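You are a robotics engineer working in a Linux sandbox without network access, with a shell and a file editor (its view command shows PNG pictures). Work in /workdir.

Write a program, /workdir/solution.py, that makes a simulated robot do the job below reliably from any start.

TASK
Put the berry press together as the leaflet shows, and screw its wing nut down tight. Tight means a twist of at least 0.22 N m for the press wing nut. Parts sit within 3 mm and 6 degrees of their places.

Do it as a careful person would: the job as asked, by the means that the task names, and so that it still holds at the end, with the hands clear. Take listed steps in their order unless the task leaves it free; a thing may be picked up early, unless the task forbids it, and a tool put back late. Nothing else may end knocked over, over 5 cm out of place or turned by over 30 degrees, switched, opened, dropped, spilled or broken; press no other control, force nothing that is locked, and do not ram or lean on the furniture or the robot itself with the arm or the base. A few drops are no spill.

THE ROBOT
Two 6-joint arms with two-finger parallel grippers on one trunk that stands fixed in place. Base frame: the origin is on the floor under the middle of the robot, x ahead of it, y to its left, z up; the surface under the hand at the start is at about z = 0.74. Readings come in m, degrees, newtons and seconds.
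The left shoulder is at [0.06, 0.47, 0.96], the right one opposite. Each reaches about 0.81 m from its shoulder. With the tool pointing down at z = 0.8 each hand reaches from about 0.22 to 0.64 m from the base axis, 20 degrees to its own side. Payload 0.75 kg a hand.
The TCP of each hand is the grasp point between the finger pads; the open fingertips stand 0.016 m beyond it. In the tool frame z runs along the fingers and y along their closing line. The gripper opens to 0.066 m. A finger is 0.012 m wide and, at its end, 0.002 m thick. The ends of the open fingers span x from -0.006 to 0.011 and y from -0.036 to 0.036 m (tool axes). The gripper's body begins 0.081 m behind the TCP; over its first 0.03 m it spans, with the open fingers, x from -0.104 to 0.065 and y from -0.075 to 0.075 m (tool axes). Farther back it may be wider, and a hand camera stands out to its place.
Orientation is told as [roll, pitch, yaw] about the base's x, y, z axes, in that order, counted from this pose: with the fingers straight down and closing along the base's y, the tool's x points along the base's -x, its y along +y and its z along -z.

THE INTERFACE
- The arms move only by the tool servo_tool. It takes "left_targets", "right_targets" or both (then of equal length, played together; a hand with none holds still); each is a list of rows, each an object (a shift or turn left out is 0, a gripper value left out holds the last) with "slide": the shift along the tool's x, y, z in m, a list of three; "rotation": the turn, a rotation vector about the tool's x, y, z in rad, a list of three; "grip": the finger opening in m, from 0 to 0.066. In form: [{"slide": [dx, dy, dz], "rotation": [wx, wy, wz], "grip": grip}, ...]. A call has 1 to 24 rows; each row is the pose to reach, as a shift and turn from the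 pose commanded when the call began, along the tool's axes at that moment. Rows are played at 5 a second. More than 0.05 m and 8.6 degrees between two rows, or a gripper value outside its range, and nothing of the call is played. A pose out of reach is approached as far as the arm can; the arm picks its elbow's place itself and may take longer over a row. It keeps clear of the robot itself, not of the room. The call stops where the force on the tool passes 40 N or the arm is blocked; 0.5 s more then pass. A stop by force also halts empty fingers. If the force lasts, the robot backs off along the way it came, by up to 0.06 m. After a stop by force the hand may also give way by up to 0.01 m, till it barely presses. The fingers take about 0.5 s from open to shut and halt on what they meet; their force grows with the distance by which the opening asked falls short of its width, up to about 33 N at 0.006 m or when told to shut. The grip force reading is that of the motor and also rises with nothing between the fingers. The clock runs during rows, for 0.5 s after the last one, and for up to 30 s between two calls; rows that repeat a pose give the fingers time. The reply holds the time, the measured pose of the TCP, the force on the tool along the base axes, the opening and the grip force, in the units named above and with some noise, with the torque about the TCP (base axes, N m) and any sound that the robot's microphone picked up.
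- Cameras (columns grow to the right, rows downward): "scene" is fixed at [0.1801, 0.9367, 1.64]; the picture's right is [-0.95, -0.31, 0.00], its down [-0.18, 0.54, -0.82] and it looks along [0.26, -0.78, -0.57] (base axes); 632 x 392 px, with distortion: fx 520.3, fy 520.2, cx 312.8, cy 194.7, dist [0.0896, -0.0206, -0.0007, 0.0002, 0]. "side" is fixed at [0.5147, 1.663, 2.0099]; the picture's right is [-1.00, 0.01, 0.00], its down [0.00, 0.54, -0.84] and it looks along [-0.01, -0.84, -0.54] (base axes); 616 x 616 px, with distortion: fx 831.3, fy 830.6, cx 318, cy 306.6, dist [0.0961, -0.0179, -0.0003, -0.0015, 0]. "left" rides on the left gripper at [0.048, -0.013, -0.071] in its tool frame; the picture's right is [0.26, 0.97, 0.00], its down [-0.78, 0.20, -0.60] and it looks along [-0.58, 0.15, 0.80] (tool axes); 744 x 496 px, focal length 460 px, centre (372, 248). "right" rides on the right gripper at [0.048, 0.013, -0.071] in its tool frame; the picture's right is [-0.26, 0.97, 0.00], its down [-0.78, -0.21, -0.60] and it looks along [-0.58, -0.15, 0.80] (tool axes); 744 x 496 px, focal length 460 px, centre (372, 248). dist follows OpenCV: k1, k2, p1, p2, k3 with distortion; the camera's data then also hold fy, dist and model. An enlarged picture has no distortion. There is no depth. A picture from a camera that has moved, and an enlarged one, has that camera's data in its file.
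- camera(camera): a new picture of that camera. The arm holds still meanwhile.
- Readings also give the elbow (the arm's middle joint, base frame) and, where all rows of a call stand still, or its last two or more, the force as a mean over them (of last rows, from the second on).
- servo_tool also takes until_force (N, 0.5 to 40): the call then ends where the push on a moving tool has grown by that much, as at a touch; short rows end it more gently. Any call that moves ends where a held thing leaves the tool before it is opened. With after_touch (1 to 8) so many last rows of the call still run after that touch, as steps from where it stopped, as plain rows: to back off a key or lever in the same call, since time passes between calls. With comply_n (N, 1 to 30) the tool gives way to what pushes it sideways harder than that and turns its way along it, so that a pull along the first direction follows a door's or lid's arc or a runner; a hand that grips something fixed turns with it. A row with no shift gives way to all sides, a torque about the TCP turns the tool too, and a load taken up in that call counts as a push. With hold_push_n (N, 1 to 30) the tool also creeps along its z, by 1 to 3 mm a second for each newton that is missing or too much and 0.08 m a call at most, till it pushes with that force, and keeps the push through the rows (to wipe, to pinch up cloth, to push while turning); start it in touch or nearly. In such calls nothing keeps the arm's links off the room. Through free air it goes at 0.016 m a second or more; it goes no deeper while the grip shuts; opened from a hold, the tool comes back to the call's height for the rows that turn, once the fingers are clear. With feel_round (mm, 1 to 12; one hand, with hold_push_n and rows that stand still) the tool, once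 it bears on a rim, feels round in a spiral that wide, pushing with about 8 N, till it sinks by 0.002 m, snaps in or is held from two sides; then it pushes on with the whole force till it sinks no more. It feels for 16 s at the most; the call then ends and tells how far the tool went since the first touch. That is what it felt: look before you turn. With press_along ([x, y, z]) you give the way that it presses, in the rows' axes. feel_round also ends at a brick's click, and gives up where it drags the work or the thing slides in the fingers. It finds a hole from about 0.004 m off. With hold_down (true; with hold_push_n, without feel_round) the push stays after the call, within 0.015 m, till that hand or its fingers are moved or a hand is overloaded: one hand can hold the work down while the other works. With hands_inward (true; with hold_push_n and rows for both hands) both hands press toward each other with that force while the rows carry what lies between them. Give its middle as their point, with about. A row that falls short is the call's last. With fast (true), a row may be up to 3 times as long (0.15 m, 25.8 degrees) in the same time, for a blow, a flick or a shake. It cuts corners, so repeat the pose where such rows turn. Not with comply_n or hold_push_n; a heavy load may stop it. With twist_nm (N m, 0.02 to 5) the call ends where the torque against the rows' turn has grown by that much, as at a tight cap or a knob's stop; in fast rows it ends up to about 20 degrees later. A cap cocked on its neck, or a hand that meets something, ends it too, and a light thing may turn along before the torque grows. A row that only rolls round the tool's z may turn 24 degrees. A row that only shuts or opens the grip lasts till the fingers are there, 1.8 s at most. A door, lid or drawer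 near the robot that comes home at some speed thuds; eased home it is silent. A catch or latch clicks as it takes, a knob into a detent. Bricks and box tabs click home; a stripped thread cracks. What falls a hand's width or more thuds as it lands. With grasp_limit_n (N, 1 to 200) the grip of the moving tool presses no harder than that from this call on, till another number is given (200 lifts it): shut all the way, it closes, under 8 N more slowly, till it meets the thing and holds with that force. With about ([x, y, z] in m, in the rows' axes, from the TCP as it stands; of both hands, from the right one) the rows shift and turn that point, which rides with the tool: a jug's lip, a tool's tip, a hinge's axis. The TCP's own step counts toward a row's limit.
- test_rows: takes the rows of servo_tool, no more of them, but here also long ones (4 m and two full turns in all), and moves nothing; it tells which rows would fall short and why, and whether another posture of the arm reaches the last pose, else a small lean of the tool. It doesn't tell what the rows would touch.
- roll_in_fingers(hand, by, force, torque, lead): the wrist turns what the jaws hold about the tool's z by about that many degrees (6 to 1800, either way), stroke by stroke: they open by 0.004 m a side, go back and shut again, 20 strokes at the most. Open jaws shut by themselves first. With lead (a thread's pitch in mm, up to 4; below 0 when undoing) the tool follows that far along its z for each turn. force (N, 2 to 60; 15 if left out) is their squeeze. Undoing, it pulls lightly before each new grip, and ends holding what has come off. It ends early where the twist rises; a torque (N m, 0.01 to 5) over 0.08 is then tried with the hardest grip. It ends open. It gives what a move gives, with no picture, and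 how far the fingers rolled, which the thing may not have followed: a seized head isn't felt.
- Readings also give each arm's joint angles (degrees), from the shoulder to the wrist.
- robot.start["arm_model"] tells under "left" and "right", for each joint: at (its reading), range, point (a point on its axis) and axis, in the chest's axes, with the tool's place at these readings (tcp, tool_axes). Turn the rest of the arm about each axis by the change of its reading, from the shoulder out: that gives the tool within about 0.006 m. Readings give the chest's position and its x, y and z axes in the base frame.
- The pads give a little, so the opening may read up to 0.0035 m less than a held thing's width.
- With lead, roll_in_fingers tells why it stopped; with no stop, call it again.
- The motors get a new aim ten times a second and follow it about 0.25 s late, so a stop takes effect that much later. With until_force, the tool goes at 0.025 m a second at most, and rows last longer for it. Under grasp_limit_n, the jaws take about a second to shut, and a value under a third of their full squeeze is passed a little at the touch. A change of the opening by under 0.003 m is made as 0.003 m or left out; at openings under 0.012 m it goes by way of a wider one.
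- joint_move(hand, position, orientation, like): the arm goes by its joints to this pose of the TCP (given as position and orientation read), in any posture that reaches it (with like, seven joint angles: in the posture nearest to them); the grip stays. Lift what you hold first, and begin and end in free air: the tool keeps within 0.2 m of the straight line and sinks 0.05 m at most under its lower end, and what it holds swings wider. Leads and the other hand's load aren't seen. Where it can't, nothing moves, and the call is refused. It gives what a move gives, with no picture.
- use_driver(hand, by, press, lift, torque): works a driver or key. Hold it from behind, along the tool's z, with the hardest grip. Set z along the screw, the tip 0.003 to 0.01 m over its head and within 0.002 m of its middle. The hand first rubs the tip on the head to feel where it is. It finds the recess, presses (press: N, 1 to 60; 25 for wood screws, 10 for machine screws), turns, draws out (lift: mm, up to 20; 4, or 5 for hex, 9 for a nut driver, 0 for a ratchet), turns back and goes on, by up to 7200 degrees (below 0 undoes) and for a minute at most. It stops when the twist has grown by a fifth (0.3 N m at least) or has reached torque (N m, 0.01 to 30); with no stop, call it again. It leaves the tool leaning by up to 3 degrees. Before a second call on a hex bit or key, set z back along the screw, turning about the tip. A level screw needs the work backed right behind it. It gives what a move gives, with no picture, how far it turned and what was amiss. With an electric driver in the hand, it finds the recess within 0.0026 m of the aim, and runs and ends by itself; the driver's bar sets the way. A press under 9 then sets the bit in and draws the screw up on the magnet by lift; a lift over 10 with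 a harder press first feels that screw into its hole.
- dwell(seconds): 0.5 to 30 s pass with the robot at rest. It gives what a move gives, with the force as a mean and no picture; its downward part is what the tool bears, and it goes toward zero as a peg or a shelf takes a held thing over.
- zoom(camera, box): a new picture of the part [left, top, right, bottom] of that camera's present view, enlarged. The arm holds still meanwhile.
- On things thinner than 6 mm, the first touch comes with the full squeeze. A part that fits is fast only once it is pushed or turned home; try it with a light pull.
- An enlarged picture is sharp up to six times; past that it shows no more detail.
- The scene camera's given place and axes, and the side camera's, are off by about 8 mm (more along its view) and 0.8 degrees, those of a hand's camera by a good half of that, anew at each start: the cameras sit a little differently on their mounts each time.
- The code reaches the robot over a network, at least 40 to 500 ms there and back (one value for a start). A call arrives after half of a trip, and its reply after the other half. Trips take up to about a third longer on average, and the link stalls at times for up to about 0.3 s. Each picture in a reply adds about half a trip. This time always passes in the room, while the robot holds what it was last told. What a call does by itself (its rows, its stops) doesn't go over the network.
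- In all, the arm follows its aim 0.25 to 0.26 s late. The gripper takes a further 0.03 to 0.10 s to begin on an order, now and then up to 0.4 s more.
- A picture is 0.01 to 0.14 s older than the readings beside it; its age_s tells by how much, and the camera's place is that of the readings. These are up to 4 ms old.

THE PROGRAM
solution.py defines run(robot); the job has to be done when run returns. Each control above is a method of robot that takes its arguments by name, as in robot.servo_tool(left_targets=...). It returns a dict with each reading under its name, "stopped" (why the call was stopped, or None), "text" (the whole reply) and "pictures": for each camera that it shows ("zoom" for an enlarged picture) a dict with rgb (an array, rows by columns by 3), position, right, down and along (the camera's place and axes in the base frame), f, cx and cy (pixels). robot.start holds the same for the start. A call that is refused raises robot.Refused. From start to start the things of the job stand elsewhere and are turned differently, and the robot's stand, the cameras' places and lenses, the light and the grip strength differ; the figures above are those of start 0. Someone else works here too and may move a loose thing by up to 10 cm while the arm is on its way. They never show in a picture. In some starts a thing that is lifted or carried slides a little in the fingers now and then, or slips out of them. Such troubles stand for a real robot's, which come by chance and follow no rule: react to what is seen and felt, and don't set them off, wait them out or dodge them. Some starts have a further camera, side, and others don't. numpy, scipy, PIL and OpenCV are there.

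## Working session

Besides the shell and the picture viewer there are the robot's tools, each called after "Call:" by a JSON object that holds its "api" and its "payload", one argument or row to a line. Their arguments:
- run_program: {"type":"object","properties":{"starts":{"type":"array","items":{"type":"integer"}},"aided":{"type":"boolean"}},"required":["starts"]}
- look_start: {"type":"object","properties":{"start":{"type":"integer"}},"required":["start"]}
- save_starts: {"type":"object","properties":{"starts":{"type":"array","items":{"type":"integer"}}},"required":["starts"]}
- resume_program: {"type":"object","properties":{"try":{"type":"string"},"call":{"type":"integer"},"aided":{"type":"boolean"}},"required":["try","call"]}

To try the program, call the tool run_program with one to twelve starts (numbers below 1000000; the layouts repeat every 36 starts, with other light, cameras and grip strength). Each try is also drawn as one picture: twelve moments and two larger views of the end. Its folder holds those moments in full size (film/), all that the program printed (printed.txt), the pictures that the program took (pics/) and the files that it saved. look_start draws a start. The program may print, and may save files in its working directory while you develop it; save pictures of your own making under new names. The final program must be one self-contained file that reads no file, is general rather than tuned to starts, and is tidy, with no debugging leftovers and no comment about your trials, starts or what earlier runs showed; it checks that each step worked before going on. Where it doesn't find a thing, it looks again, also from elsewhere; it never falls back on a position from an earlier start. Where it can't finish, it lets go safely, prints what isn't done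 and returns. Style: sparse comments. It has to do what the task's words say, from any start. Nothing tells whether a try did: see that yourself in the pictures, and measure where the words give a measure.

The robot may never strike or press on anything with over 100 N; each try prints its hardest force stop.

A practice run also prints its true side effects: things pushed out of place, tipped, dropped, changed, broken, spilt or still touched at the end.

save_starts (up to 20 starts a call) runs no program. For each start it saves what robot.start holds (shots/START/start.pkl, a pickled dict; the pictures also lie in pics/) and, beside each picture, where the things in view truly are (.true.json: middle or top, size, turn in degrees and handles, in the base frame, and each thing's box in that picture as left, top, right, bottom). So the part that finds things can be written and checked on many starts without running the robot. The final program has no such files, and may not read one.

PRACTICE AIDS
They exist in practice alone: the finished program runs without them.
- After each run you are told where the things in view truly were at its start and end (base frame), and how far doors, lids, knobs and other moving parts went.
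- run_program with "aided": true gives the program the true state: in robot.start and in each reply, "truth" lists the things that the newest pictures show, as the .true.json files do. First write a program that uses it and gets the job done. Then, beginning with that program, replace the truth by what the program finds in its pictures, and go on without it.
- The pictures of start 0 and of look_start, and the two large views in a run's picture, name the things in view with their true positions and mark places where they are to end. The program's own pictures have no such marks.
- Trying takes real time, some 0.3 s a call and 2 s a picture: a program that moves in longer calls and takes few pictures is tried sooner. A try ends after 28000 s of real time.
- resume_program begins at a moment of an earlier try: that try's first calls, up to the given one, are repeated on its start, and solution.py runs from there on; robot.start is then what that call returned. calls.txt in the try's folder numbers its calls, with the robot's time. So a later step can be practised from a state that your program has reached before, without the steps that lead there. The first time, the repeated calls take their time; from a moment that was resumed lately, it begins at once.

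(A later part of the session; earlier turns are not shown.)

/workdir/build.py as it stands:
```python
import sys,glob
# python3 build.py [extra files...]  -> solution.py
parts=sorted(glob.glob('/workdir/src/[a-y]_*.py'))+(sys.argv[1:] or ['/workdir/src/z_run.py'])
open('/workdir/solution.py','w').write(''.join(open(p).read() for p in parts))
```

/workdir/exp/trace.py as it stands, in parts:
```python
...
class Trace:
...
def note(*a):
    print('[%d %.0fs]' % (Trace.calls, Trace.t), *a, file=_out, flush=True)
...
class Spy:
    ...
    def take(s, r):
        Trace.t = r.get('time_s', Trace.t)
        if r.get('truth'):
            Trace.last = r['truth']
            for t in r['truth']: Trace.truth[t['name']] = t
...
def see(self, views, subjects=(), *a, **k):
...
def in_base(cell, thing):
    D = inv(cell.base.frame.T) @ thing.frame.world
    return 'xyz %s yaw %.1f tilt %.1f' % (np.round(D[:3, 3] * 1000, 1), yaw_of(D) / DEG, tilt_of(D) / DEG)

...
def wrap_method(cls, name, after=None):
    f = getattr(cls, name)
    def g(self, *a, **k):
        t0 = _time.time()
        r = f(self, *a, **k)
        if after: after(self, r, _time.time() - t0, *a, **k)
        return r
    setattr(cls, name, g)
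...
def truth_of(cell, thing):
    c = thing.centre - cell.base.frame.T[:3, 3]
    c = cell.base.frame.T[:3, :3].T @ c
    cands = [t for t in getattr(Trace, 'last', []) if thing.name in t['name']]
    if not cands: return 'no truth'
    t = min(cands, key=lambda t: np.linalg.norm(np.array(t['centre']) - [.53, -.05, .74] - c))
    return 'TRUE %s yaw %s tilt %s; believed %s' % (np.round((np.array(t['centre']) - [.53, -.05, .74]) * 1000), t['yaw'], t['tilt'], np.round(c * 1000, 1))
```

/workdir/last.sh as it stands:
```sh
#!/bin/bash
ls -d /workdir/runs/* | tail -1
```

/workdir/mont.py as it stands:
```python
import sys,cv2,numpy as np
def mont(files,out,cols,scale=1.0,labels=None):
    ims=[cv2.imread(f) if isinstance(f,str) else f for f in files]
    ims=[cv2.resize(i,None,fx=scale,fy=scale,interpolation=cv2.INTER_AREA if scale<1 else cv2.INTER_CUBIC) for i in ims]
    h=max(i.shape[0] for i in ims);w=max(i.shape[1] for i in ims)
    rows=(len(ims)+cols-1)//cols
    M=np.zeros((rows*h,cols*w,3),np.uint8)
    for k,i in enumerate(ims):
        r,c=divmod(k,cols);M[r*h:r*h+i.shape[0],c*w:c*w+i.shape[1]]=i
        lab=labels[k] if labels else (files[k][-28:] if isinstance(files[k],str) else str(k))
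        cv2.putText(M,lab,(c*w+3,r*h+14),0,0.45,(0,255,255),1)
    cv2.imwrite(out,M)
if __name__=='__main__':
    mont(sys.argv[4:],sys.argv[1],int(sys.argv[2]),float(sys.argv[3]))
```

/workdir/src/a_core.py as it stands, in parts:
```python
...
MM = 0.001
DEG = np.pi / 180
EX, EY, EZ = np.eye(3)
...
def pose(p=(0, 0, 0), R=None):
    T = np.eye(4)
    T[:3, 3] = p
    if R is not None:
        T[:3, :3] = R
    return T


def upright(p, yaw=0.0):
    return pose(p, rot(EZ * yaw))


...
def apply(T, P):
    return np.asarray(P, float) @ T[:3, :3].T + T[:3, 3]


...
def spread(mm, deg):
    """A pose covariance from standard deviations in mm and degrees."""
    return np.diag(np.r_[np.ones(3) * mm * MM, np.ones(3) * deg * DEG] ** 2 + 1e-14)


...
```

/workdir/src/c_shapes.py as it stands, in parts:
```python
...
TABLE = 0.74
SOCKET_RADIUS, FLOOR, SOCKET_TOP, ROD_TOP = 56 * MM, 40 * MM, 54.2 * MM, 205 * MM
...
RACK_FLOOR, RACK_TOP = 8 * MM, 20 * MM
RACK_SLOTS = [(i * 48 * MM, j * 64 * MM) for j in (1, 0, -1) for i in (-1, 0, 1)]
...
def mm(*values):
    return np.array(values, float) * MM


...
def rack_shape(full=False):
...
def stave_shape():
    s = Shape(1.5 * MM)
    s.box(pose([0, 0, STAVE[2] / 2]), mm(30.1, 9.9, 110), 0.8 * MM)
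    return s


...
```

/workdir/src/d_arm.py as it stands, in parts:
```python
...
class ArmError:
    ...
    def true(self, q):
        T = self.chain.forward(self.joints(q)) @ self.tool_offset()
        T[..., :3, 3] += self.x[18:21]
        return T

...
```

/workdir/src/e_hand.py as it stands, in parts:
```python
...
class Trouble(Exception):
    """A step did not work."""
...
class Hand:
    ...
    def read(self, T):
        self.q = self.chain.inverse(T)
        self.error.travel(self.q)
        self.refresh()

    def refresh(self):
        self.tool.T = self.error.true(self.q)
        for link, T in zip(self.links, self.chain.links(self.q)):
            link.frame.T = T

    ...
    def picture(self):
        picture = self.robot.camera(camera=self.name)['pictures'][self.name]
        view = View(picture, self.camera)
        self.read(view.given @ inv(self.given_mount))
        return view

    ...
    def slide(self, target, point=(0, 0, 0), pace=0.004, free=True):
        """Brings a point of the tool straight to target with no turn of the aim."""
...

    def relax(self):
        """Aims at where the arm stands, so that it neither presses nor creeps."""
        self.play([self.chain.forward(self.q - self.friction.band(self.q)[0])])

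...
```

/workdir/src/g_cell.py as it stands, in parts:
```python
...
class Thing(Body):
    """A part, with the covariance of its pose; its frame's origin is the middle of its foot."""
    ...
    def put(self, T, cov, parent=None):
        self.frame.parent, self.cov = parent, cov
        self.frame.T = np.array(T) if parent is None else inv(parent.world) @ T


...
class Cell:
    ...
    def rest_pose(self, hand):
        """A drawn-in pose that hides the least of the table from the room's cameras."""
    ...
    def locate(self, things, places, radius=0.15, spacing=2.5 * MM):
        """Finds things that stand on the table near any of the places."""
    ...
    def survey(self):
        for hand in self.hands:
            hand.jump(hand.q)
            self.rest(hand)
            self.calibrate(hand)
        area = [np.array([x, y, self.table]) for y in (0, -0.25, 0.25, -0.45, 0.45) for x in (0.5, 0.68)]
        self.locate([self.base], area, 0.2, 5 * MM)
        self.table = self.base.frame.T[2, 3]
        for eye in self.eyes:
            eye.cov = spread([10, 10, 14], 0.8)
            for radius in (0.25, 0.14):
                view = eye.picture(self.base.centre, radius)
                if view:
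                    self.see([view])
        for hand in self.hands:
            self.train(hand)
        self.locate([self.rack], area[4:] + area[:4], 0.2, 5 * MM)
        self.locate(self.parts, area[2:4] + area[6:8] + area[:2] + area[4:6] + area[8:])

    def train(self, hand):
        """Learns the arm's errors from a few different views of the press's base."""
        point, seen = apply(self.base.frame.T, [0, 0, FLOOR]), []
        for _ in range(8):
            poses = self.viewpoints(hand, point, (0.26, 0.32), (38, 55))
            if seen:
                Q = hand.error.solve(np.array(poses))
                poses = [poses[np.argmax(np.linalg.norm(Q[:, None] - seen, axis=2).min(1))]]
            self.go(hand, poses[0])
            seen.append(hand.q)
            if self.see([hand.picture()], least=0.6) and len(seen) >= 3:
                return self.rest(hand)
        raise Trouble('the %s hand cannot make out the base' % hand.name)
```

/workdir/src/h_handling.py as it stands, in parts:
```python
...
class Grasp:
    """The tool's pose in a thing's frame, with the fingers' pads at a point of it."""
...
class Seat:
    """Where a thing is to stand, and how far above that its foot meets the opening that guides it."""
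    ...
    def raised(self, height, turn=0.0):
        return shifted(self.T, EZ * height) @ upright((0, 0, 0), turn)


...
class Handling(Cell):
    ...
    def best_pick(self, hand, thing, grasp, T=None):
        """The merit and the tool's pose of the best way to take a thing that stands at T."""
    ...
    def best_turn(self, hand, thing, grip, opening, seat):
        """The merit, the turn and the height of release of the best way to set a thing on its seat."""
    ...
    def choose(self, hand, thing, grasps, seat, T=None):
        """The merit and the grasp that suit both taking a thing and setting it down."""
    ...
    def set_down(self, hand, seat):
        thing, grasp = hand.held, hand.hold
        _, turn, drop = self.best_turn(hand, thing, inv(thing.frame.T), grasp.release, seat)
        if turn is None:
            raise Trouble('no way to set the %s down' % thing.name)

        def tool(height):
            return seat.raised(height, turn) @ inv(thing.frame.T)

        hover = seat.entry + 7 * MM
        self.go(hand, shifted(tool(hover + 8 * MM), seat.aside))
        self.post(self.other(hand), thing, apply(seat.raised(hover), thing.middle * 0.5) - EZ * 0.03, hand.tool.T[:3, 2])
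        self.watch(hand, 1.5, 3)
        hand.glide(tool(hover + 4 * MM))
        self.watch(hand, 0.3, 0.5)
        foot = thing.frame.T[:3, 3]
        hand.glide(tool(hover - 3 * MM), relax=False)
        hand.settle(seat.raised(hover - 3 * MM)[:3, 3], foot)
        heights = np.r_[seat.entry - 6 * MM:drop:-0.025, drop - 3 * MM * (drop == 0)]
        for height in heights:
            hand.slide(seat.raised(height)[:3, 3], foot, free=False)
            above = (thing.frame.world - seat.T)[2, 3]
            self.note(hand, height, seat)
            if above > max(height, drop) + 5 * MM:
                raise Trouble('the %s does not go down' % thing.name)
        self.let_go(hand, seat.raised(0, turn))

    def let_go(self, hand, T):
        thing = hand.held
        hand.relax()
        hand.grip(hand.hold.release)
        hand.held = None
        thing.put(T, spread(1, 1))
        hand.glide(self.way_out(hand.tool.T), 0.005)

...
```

View /workdir/tmp/m.png

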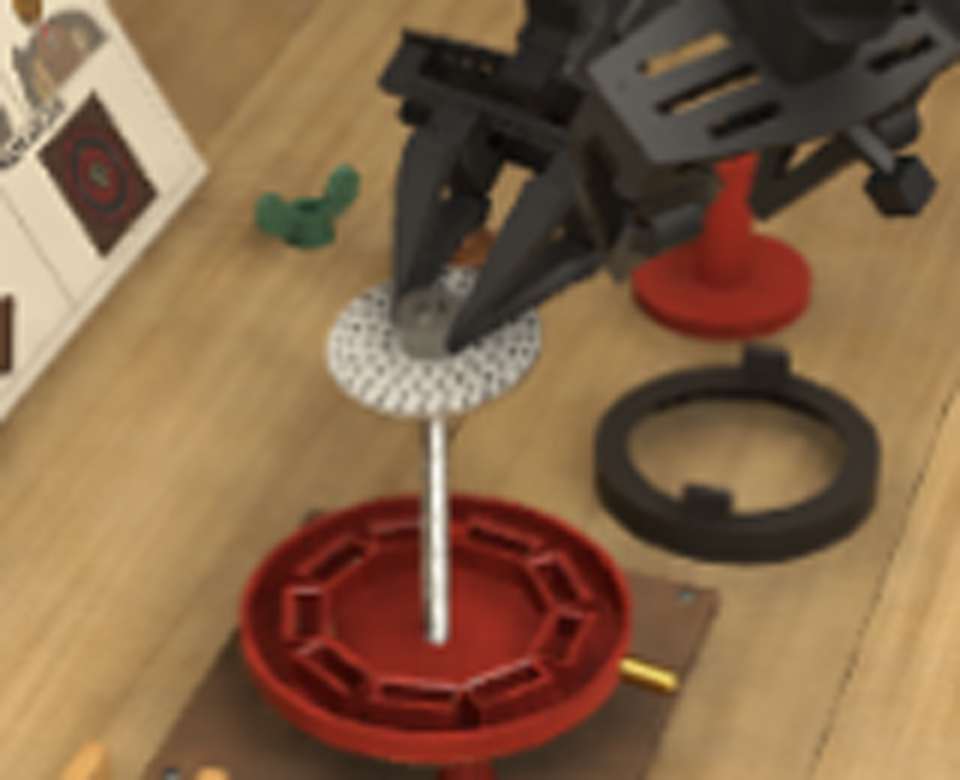

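```bash
cd /workdir; cat >> exp/trace.py <<'EOF'

HAND_KEYS = ('angles', 'width', 'squeeze', 'force', 'torque', 'q', 'aim')
def snap(cell, tag):
    s = dict(calls=Trace.calls, n=Trace.n, table=cell.table, start=Trace.start_path,
             hands=[dict(ex=h.error.x, eP=h.error.P, el=h.error.last, fx=h.friction.x, fP=h.friction.P, cam=h.camera.T,
                         held=h.held and cell.things.index(h.held), hold=h.hold and vars(h.hold), **{k: getattr(h, k) for k in HAND_KEYS}) for h in cell.hands],
             eyes=[(e.frame.T, e.cov) for e in cell.eyes],
             things=[(t.name, t.frame.T, t.cov, t.placed) for t in cell.things], extra=getattr(cell, 'extra', None))
    pickle.dump(s, open('snap_%s.pkl' % tag, 'wb'))
    note('SNAP', tag, 'call', Trace.calls)
def begin(robot, cls, path=None):
    import os
    if path is None:
        Trace.start_path = None
        pickle.dump(dict(robot.start), open('start.pkl', 'wb'))
        return cls(Spy(robot))
    s = pickle.load(open(path, 'rb'))
    Trace.start_path = s['start'] or os.path.join(os.path.dirname(path), 'start.pkl')
    spy = Spy(robot); spy.start = pickle.load(open(Trace.start_path, 'rb'))
    cell = cls(spy)
    restore(cell, s)
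    return cell
def restore(cell, s):
    Trace.calls, Trace.n, cell.table, cell.extra = s['calls'], s['n'], s['table'], s['extra']
    if len(s['things']) > len(cell.things):
        cell.rack.cov = spread(1, 1); cell.unpack()
    for t, (name, T, cov, placed) in zip(cell.things, s['things']):
        t.frame.T, t.cov, t.placed = T, cov, placed
    for e, (T, cov) in zip(cell.eyes, s['eyes']): e.frame.T, e.cov = T, cov
    for h, d in zip(cell.hands, s['hands']):
        h.error.x, h.error.P, h.error.last, h.friction.x, h.friction.P, h.camera.T = (d[k] for k in ('ex', 'eP', 'el', 'fx', 'fP', 'cam'))
        for k in HAND_KEYS: setattr(h, k, d[k])
        for finger, side in zip(h.fingers, (1, -1)): finger.frame.T = pose(EY * side * h.width / 2)
        h.refresh()
        if d['held'] is not None:
            h.held = cell.things[d['held']]; h.held.frame.parent = h.tool
        if d['hold']:
            h.hold = Grasp.__new__(Grasp); vars(h.hold).update(d['hold'])
def _slide(h, r, t, target, point=(0, 0, 0), *a, **k):
    if Trace.slides: note('      slide miss', np.round((apply(h.tool.T, point) - target) / MM, 1), 'z %.1f' % ((apply(h.tool.T, point)[2] - TABLE) / MM), 'F', h.force, 'w %.1f' % (h.width / MM))
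Trace.slides = False
wrap_method(Hand, 'slide', _slide)
EOF
python3 - <<'EOF'
import re
p='/workdir/src/e_hand.py'; s=open(p).read()
s=s.replace('''    def relax(self):''','''    def lower(self, target, point, pace, slack=0.0, push=12 * MM):
        """Lowers a point of the tool along the plumb line to target; tells how far above it that ended."""
        extra, bias = 0.0, np.zeros(3)
        while True:
            miss = target - apply(self.tool.T, point)
            height, aside = -miss[2], miss * [1, 1, 0]
            if height < 0.8 * MM or extra > push:
                return height
            spared = aside * min(1, slack / (np.linalg.norm(aside) + 1e-9))
            bias = np.clip(0.8 * bias + 0.5 * (aside - spared), -2.5 * MM, 2.5 * MM)
            down = min(pace, height + 0.5 * MM)
            self.slide(target + bias - 0.5 * spared + EZ * (height - down - extra), point, free=False)
            gone = height - (apply(self.tool.T, point) - target)[2]
            extra = max(extra + np.clip(down - gone, -6 * MM, 2.5 * MM) * (not 0.6 * down < gone < down), 0)

    def relax(self):''')
open(p,'w').write(s)
p='/workdir/src/h_handling.py'; s=open(p).read()
a=s.index("        heights = np.r_[seat.entry - 6"); b=s.index("        self.let_go(hand, seat.raised(0, turn))")
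s=s[:a]+'''        for height, pace in ((max(seat.entry - 24 * MM, drop), 4 * MM), (drop, 8 * MM)):
            if hand.lower(seat.raised(height)[:3, 3], foot, pace, 0.5 * MM) > 3 * MM:
                raise Trouble('the %s does not go down' % thing.name)
            self.note(hand, height, seat)
'''+s[b:]
open(p,'w').write(s)
EOF
cat > exp/e4.py <<'EOF'

def run(robot):
    cell = begin(robot, Handling)
    t0 = _time.time()
    cell.survey()
    snap(cell, 'survey')
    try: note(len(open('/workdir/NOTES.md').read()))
    except Exception as e: note(e)
    Trace.slides = True
    h, z = cell.right, FLOOR
    for thing, height, width, spare, drop in ((cell.grid, 16, 28, 10, 24), (cell.plate, 75, 29.6, 10, 0), (cell.block, 21, 50, 8, 0), (cell.collar, 11.5, 38, 10, 0)):
        grasps = [Grasp(mm(0, 0, height), 0, t * DEG, width * MM, spare * MM) for t in np.arange(20, 60, 2.5)]
        seat = Seat(cell.base.frame.T @ pose(EZ * z), ROD_TOP - z, drop=drop * MM)
        grasp = cell.choose(h, thing, grasps, seat)[1]
        cell.take(h, thing, grasp)
        snap(cell, 'held_' + thing.name.split()[1])
        cell.set_down(h, seat)
        cell.see([cell.left.picture()], [thing])
        note(thing.name, in_base(cell, thing), truth_of(cell, thing))
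        z += thing.shape.high[2]
    note('real', _time.time() - t0)
EOF
python3 build.py exp/trace.py exp/e4.py
python3 - <<'EOF'
import pickle,numpy as np
for i in range(0,36,3):
    s=pickle.load(open(f'/workdir/shots/{i}/start.pkl','rb'))
    m=s['arm_model']['right']; print(i,np.round(np.array(m['point'][1])+s['chest position'],3), np.round(s['pictures']['scene']['position'],2), 'side' in s['pictures'])
print(m['range'])
EOF
```

```text
0 [ 0.06 -0.47  0.96] [0.18 0.94 1.64] True
3 [ 0.06 -0.47  0.96] [0.17 0.67 1.85] True
6 [ 0.06 -0.47  0.96] [0.29 0.61 1.6 ] True
9 [ 0.06 -0.47  0.96] [0.62 0.64 1.61] True
12 [ 0.06 -0.47  0.96] [0.14 0.94 1.68] True
15 [ 0.06 -0.47  0.96] [0.25 0.41 1.71] True
18 [ 0.06 -0.47  0.96] [-0.05  0.96  2.2 ] True
21 [ 0.06 -0.47  0.96] [0.13 0.67 1.88] True
24 [ 0.06 -0.47  0.96] [-0.08  0.63  1.82] True
27 [ 0.06 -0.47  0.96] [0.09 0.69 1.9 ] True
30 [ 0.06 -0.47  0.96] [0.23 0.64 1.48] True
33 [ 0.06 -0.47  0.96] [ 0.26 -0.64  1.83] True
[[-175.0, 175.0], [-104.0, 70.0], [0.0, 0.0], [2.0, 178.0], [-175.0, 175.0], [-105.0, 126.0], [-175.0, 175.0]]
```

Call:
{"api": "run_program", "payload": {
  "starts": [0],
  "aided": true
}}

```text
start 0: the program crashed; ended at 160 s after 50 calls; force stops 0; side effects: none; picture: runs/018_start0/film.png
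truly, at the start (base frame, m): press stave middle [0.502, 0.284, 0.803], turned -90.0 degrees; press stave middle [0.502, 0.22, 0.803], turned -90.0 degrees; press stave middle [0.502, 0.156, 0.803], turned -90.0 degrees; press stave middle [0.55, 0.284, 0.803], turned -90.0 degrees; press stave middle [0.55, 0.22, 0.803], turned -90.0 degrees; press stave middle [0.55, 0.156, 0.803], turned -90.0 degrees; press stave middle [0.598, 0.284, 0.803], turned -90.0 degrees; press stave middle [0.598, 0.22, 0.803], turned -90.0 degrees; press stave middle [0.598, 0.156, 0.803], turned -90.0 degrees; drain grid middle [0.641, -0.251, 0.75], turned -78.0 degrees; basket hoop middle [0.449, -0.254, 0.758], turned -88.0 degrees; pressing plate middle [0.497, -0.409, 0.783], turned -74.0 degrees; pressing block middle [0.632, -0.366, 0.756], turned -81.0 degrees; thrust collar middle [0.597, -0.468, 0.745], turned -83.0 degrees; press wing nut middle [0.724, -0.395, 0.758], turned -124.0 degrees
truly, at the end (base frame, m): press stave middle [0.502, 0.284, 0.803], turned -90.0 degrees; press stave middle [0.502, 0.22, 0.803], turned -90.0 degrees; press stave middle [0.502, 0.156, 0.803], turned -90.0 degrees; press stave middle [0.55, 0.284, 0.803], turned -90.0 degrees; press stave middle [0.55, 0.22, 0.803], turned -90.0 degrees; press stave middle [0.55, 0.156, 0.803], turned -90.0 degrees; press stave middle [0.598, 0.284, 0.803], turned -90.0 degrees; press stave middle [0.598, 0.22, 0.803], turned -90.0 degrees; press stave middle [0.598, 0.156, 0.803], turned -90.0 degrees; drain grid middle [0.637, -0.252, 0.75], turned -81.0 degrees; basket hoop middle [0.449, -0.254, 0.758], turned -88.0 degrees; pressing plate middle [0.497, -0.409, 0.783], turned -74.0 degrees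; pressing block middle [0.632, -0.366, 0.756], turned -81.0 degrees; thrust collar middle [0.597, -0.468, 0.745], turned -83.0 degrees; press wing nut middle [0.724, -0.395, 0.758], turned -124.0 degrees; leaflet middle [0.899, -0.227, 0.873], turned -91.0 degrees
Traceback (most recent call last):
  File "solution.py", line 1721, in run
    cell.take(h, thing, grasp)
    ~~~~~~~~~^^^^^^^^^^^^^^^^^
  File "solution.py", line 1504, in take
    hand.glide(shifted(hand.tool.T, EZ * 0.035), 0.005, free=False)
    ~~~~~~~~~~^^^^^^^^^^^^^^^^^^^^^^^^^^^^^^^^^^^^^^^^^^^^^^^^^^^^^
  File "solution.py", line 986, in glide
    self.follow(path, **options)
    ~~~~~~~~~~~^^^^^^^^^^^^^^^^^
  File "solution.py", line 974, in follow
    self.play(self.chain.forward(np.array(aims + aims[-1:] + [last - sag] * relax)), grip)
    ~~~~~~~~~^^^^^^^^^^^^^^^^^^^^^^^^^^^^^^^^^^^^^^^^^^^^^^^^^^^^^^^^^^^^^^^^^^^^^^^^^^^^^
  File "solution.py", line 961, in play
    raise Stopped('the %s arm was stopped: %s' % (self.name, stopped))
<run_path>.Stopped: the right arm was stopped: stopped in row 10 (right hand): the held thing left the tool; the commanded pose is now the measured one
```

```bash
cd /workdir; grep -v 'search\|train\|survey s' $(./last.sh)/trace.txt | cut -c1-260 | tail -12; python3 mont.py tmp/m.png 2 1 runs/018_start0/v019_right.jpg runs/018_start0/v020_right.jpg
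```

```text
[41 114s] SNAP survey call 41
[41 114s] 4728
[41 114s] choose right drain grid -0.62 tilt 58 5.7s
[44 150s] see#19 take ri/ grid:0.89(207) > right(-1.5 0.5 0.7 | 0.0 -0.2 0.1) drain grid(-0.8 0.4 -0.0 | -0.0 -0.0 0.0) 0.1s
[46 152s] see#20 take ri/ grid:0.81(236) > right(-0.1 0.1 0.3 | 0.0 -0.0 0.0) drain grid(-0.4 0.1 0.0 | -0.0 0.0 0.0) 0.1s
[49 157s] grip right 0 -> 27.2 33.4 q [ 33.  67.  67. -86.  42. 124.]
[50 160s] STOPPED servo_tool stopped in row 10 (right hand): the held thing left the tool; the commanded pose is now the measured one
[50 160s] TEXT stopped in row 10 (right hand): the held thing left the tool; the commanded pose is now the measured one
```

View /workdir/tmp/m.png

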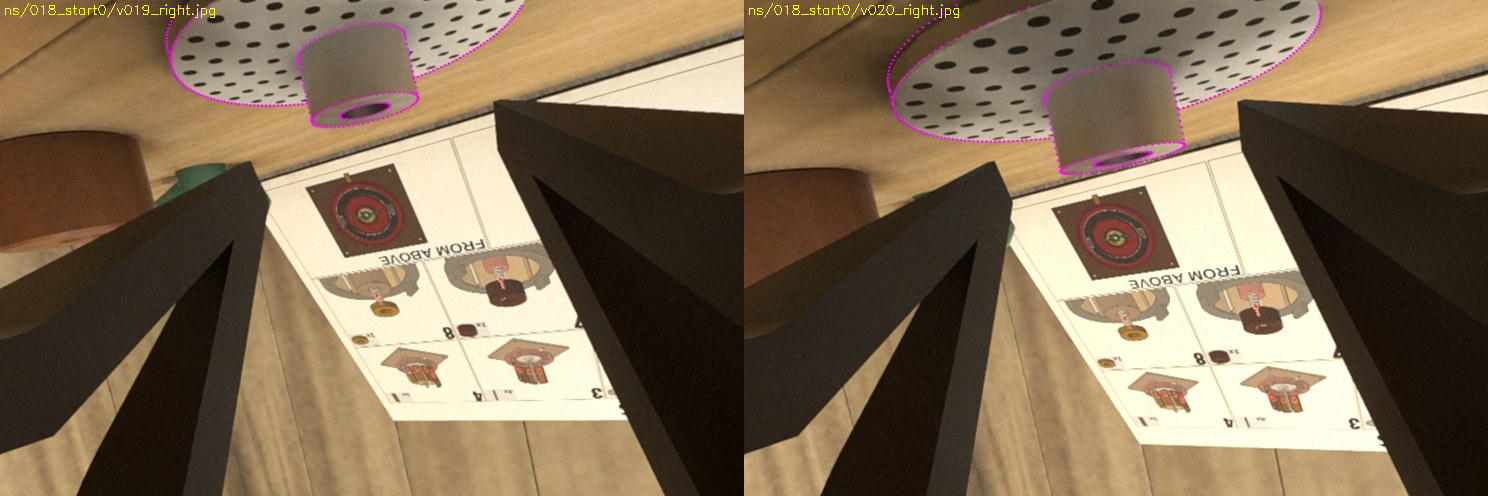

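View /workdir/runs/018_start0/film.png

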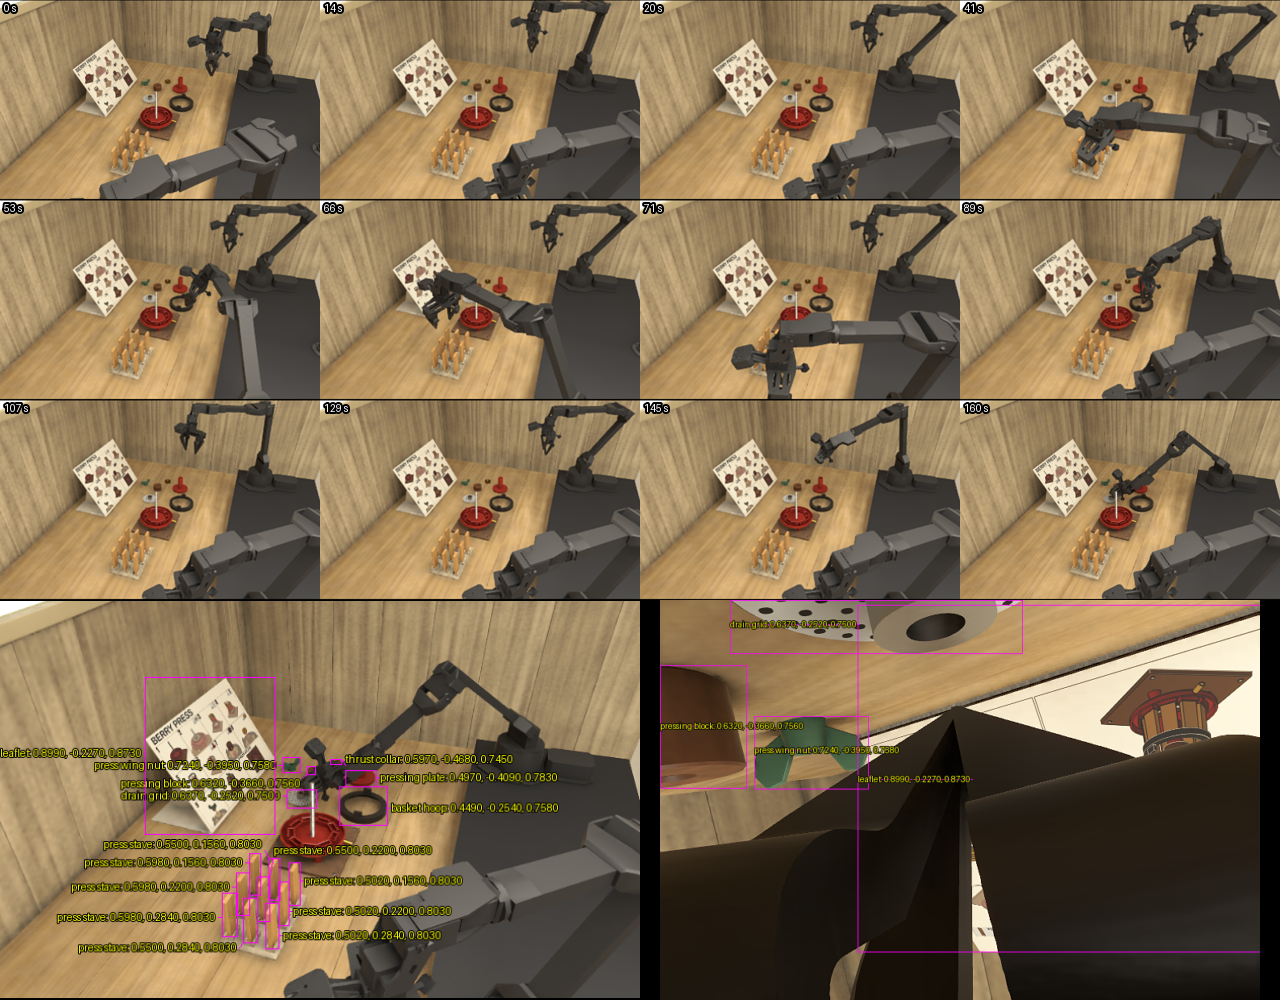

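```bash
cd /workdir
python3 - <<'EOF'
p='/workdir/src/g_cell.py'; s=open(p).read()
s=s.replace('''    def train(self, hand):''','''    def unpack(self):
        """Tells the staves apart from their rack."""
        self.rack.shape = rack_shape()
        for x, y in RACK_SLOTS:
            self.staves.append(Thing('stave', stave_shape(), np.pi))
            self.staves[-1].put(self.rack.frame.T @ upright([x, y, RACK_FLOOR], np.pi / 2), spread(0.7, 0.5))
        self.things += self.staves

    def train(self, hand):''')
s=s.replace('''        self.locate([self.rack], area[4:] + area[:4], 0.2, 5 * MM)
''','''        self.locate([self.rack], area[4:] + area[:4], 0.2, 5 * MM)
        self.unpack()
''')
open(p,'w').write(s)
EOF
cat > off.py <<'EOF'
# offline cell from true places
exec(open('/workdir/dev.py').read())
class R:
    def __init__(s,i): s.start=pickle.load(open(f'/workdir/shots/{i}/start.pkl','rb'))
def truths(i):
    out={}
    for f in glob.glob(f'/workdir/shots/{i}/pics/*.true.json'):
        d=json.load(open(f))
        for t in (d if isinstance(d,list) else d.get('things',[])): out[t['name']]=t
    return out
def park(cell,h): h.read(cell.rest_pose(h))
def offline(i,cls=None):
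    cell=(cls or Handling)(R(i))
    cell.base.put(upright([.53,-.05,.74]),spread(1,1)); cell.rack.put(upright([.55,.22,.74]),spread(1,1)); cell.unpack()
    tr=truths(i)
    for t in cell.parts:
        k=[v for n,v in tr.items() if t.name in n]
        if k: t.put(upright([*k[0]['centre'][:2],.74],k[0]['yaw']*DEG),spread(1,1))
    for h in cell.hands: park(cell,h)
    return cell
EOF
cat > tmp/plan_staves.py <<'EOF'
exec(open('/workdir/off.py').read())
cell=offline(0)
print([t.name for t in cell.parts if t.cov is None])
cell.grid.put(cell.base.frame.T@pose(EZ*FLOOR),spread(1,1))
def socket(a):
    T=cell.base.frame.T@upright((0,0,0),a*DEG)
    return Seat(T@upright([SOCKET_RADIUS,0,FLOOR],np.pi/2),SOCKET_TOP-FLOOR,0.0*T[:3,0])
for st,a in zip(cell.staves,(20,60,340,300,100,220,180,260,140)):
    seat=socket(a)
    for h in cell.hands:
        row=[]
        for t in range(-30,66,5):
            g=Grasp(mm(0,0,100),0,t*DEG,10*MM,7*MM)
            m=cell.best_turn(h,st,g.T,g.release,seat)[0]
            p=cell.best_pick(h,st,g)[0] if h is cell.left else 0
            if m>-3: row.append('%d:%.2f/%.2f'%(t,m,p))
        print(a,h.name,' '.join(row))
    st.put(seat.T,spread(1,1))
EOF
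time python3 tmp/plan_staves.py
```

```text
[]
20 left 50:-0.25/-0.07 55:-0.18/-0.07 60:-0.15/-0.07 65:-0.14/-0.08
20 right 
60 left -30:-0.41/-0.07 30:-0.96/-0.09 35:-0.19/-0.08 40:-0.16/-0.08 45:-0.17/-0.08 50:-0.26/-0.08 55:-0.44/-0.08 60:-0.56/-0.09 65:-0.49/-0.09
60 right 
340 left 
340 right -30:-0.19/0.00 -25:-0.62/0.00 30:-0.26/0.00 35:-0.16/0.00 40:-0.15/0.00 45:-0.15/0.00 50:-0.15/0.00 55:-0.15/0.00 60:-0.15/0.00 65:-0.15/0.00
300 left 
300 right -30:-0.51/0.00 -25:-0.63/0.00 -20:-0.71/0.00 -15:-0.79/0.00 -10:-0.90/0.00 15:-0.25/0.00 20:-0.14/0.00 25:-0.12/0.00 30:-0.12/0.00 35:-0.14/0.00 40:-0.22/0.00 45:-0.47/0.00 50:-1.10/0.00 60:-1.08/0.00 65:-0.48/0.00
100 left 40:-0.67/-0.08 45:-0.31/-0.08 50:-0.28/-0.08 55:-0.27/-0.09 60:-0.28/-0.09 65:-0.29/-0.10
100 right -30:-0.28/0.00 30:-0.46/0.00 35:-0.18/0.00 40:-0.17/0.00 45:-0.16/0.00 50:-0.15/0.00 55:-0.15/0.00 60:-0.16/0.00 65:-0.16/0.00
220 left 35:-0.45/-0.06 40:-0.15/-0.06 45:-0.10/-0.06 50:-0.27/-0.06 55:-0.96/-0.08
220 right -30:-0.61/0.00 -25:-0.58/0.00 -20:-0.55/0.00 -15:-0.54/0.00 -10:-0.55/0.00 -5:-0.57/0.00 0:-0.61/0.00 5:-0.58/0.00 10:-0.55/0.00 15:-0.54/0.00 20:-0.55/0.00 25:-0.57/0.00 30:-0.61/0.00 35:-0.66/0.00 40:-0.78/0.00 45:-0.99/0.00
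180 left -30:-0.55/-0.07 35:-0.26/-0.07 40:-0.19/-0.07 45:-0.21/-0.07 50:-0.41/-0.07
180 right -30:-0.56/0.00 -25:-0.39/0.00 -20:-0.34/0.00 -15:-0.29/0.00 -10:-0.28/0.00 -5:-0.56/0.00 5:-0.97/0.00 10:-0.25/0.00 15:-0.20/0.00 20:-0.23/0.00 25:-0.30/0.00 30:-0.35/0.00 35:-0.42/0.00 40:-0.58/0.00
260 left 
260 right -30:-0.56/0.00 -25:-0.39/0.00 -20:-0.34/0.00 -15:-0.30/0.00 -10:-0.28/0.00 -5:-0.50/0.00 5:-0.76/0.00 10:-0.25/0.00 15:-0.20/0.00 20:-0.23/0.00 25:-0.30/0.00 30:-0.35/0.00 35:-0.42/0.00 40:-0.58/0.00
140 left 
140 right -30:-1.52/0.00 15:-0.38/0.00 20:-0.24/0.00 25:-0.30/0.00 30:-0.35/0.00 35:-0.44/0.00 40:-0.69/0.00
real	0m2.012s
user	0m3.554s
sys	0m0.060s
```

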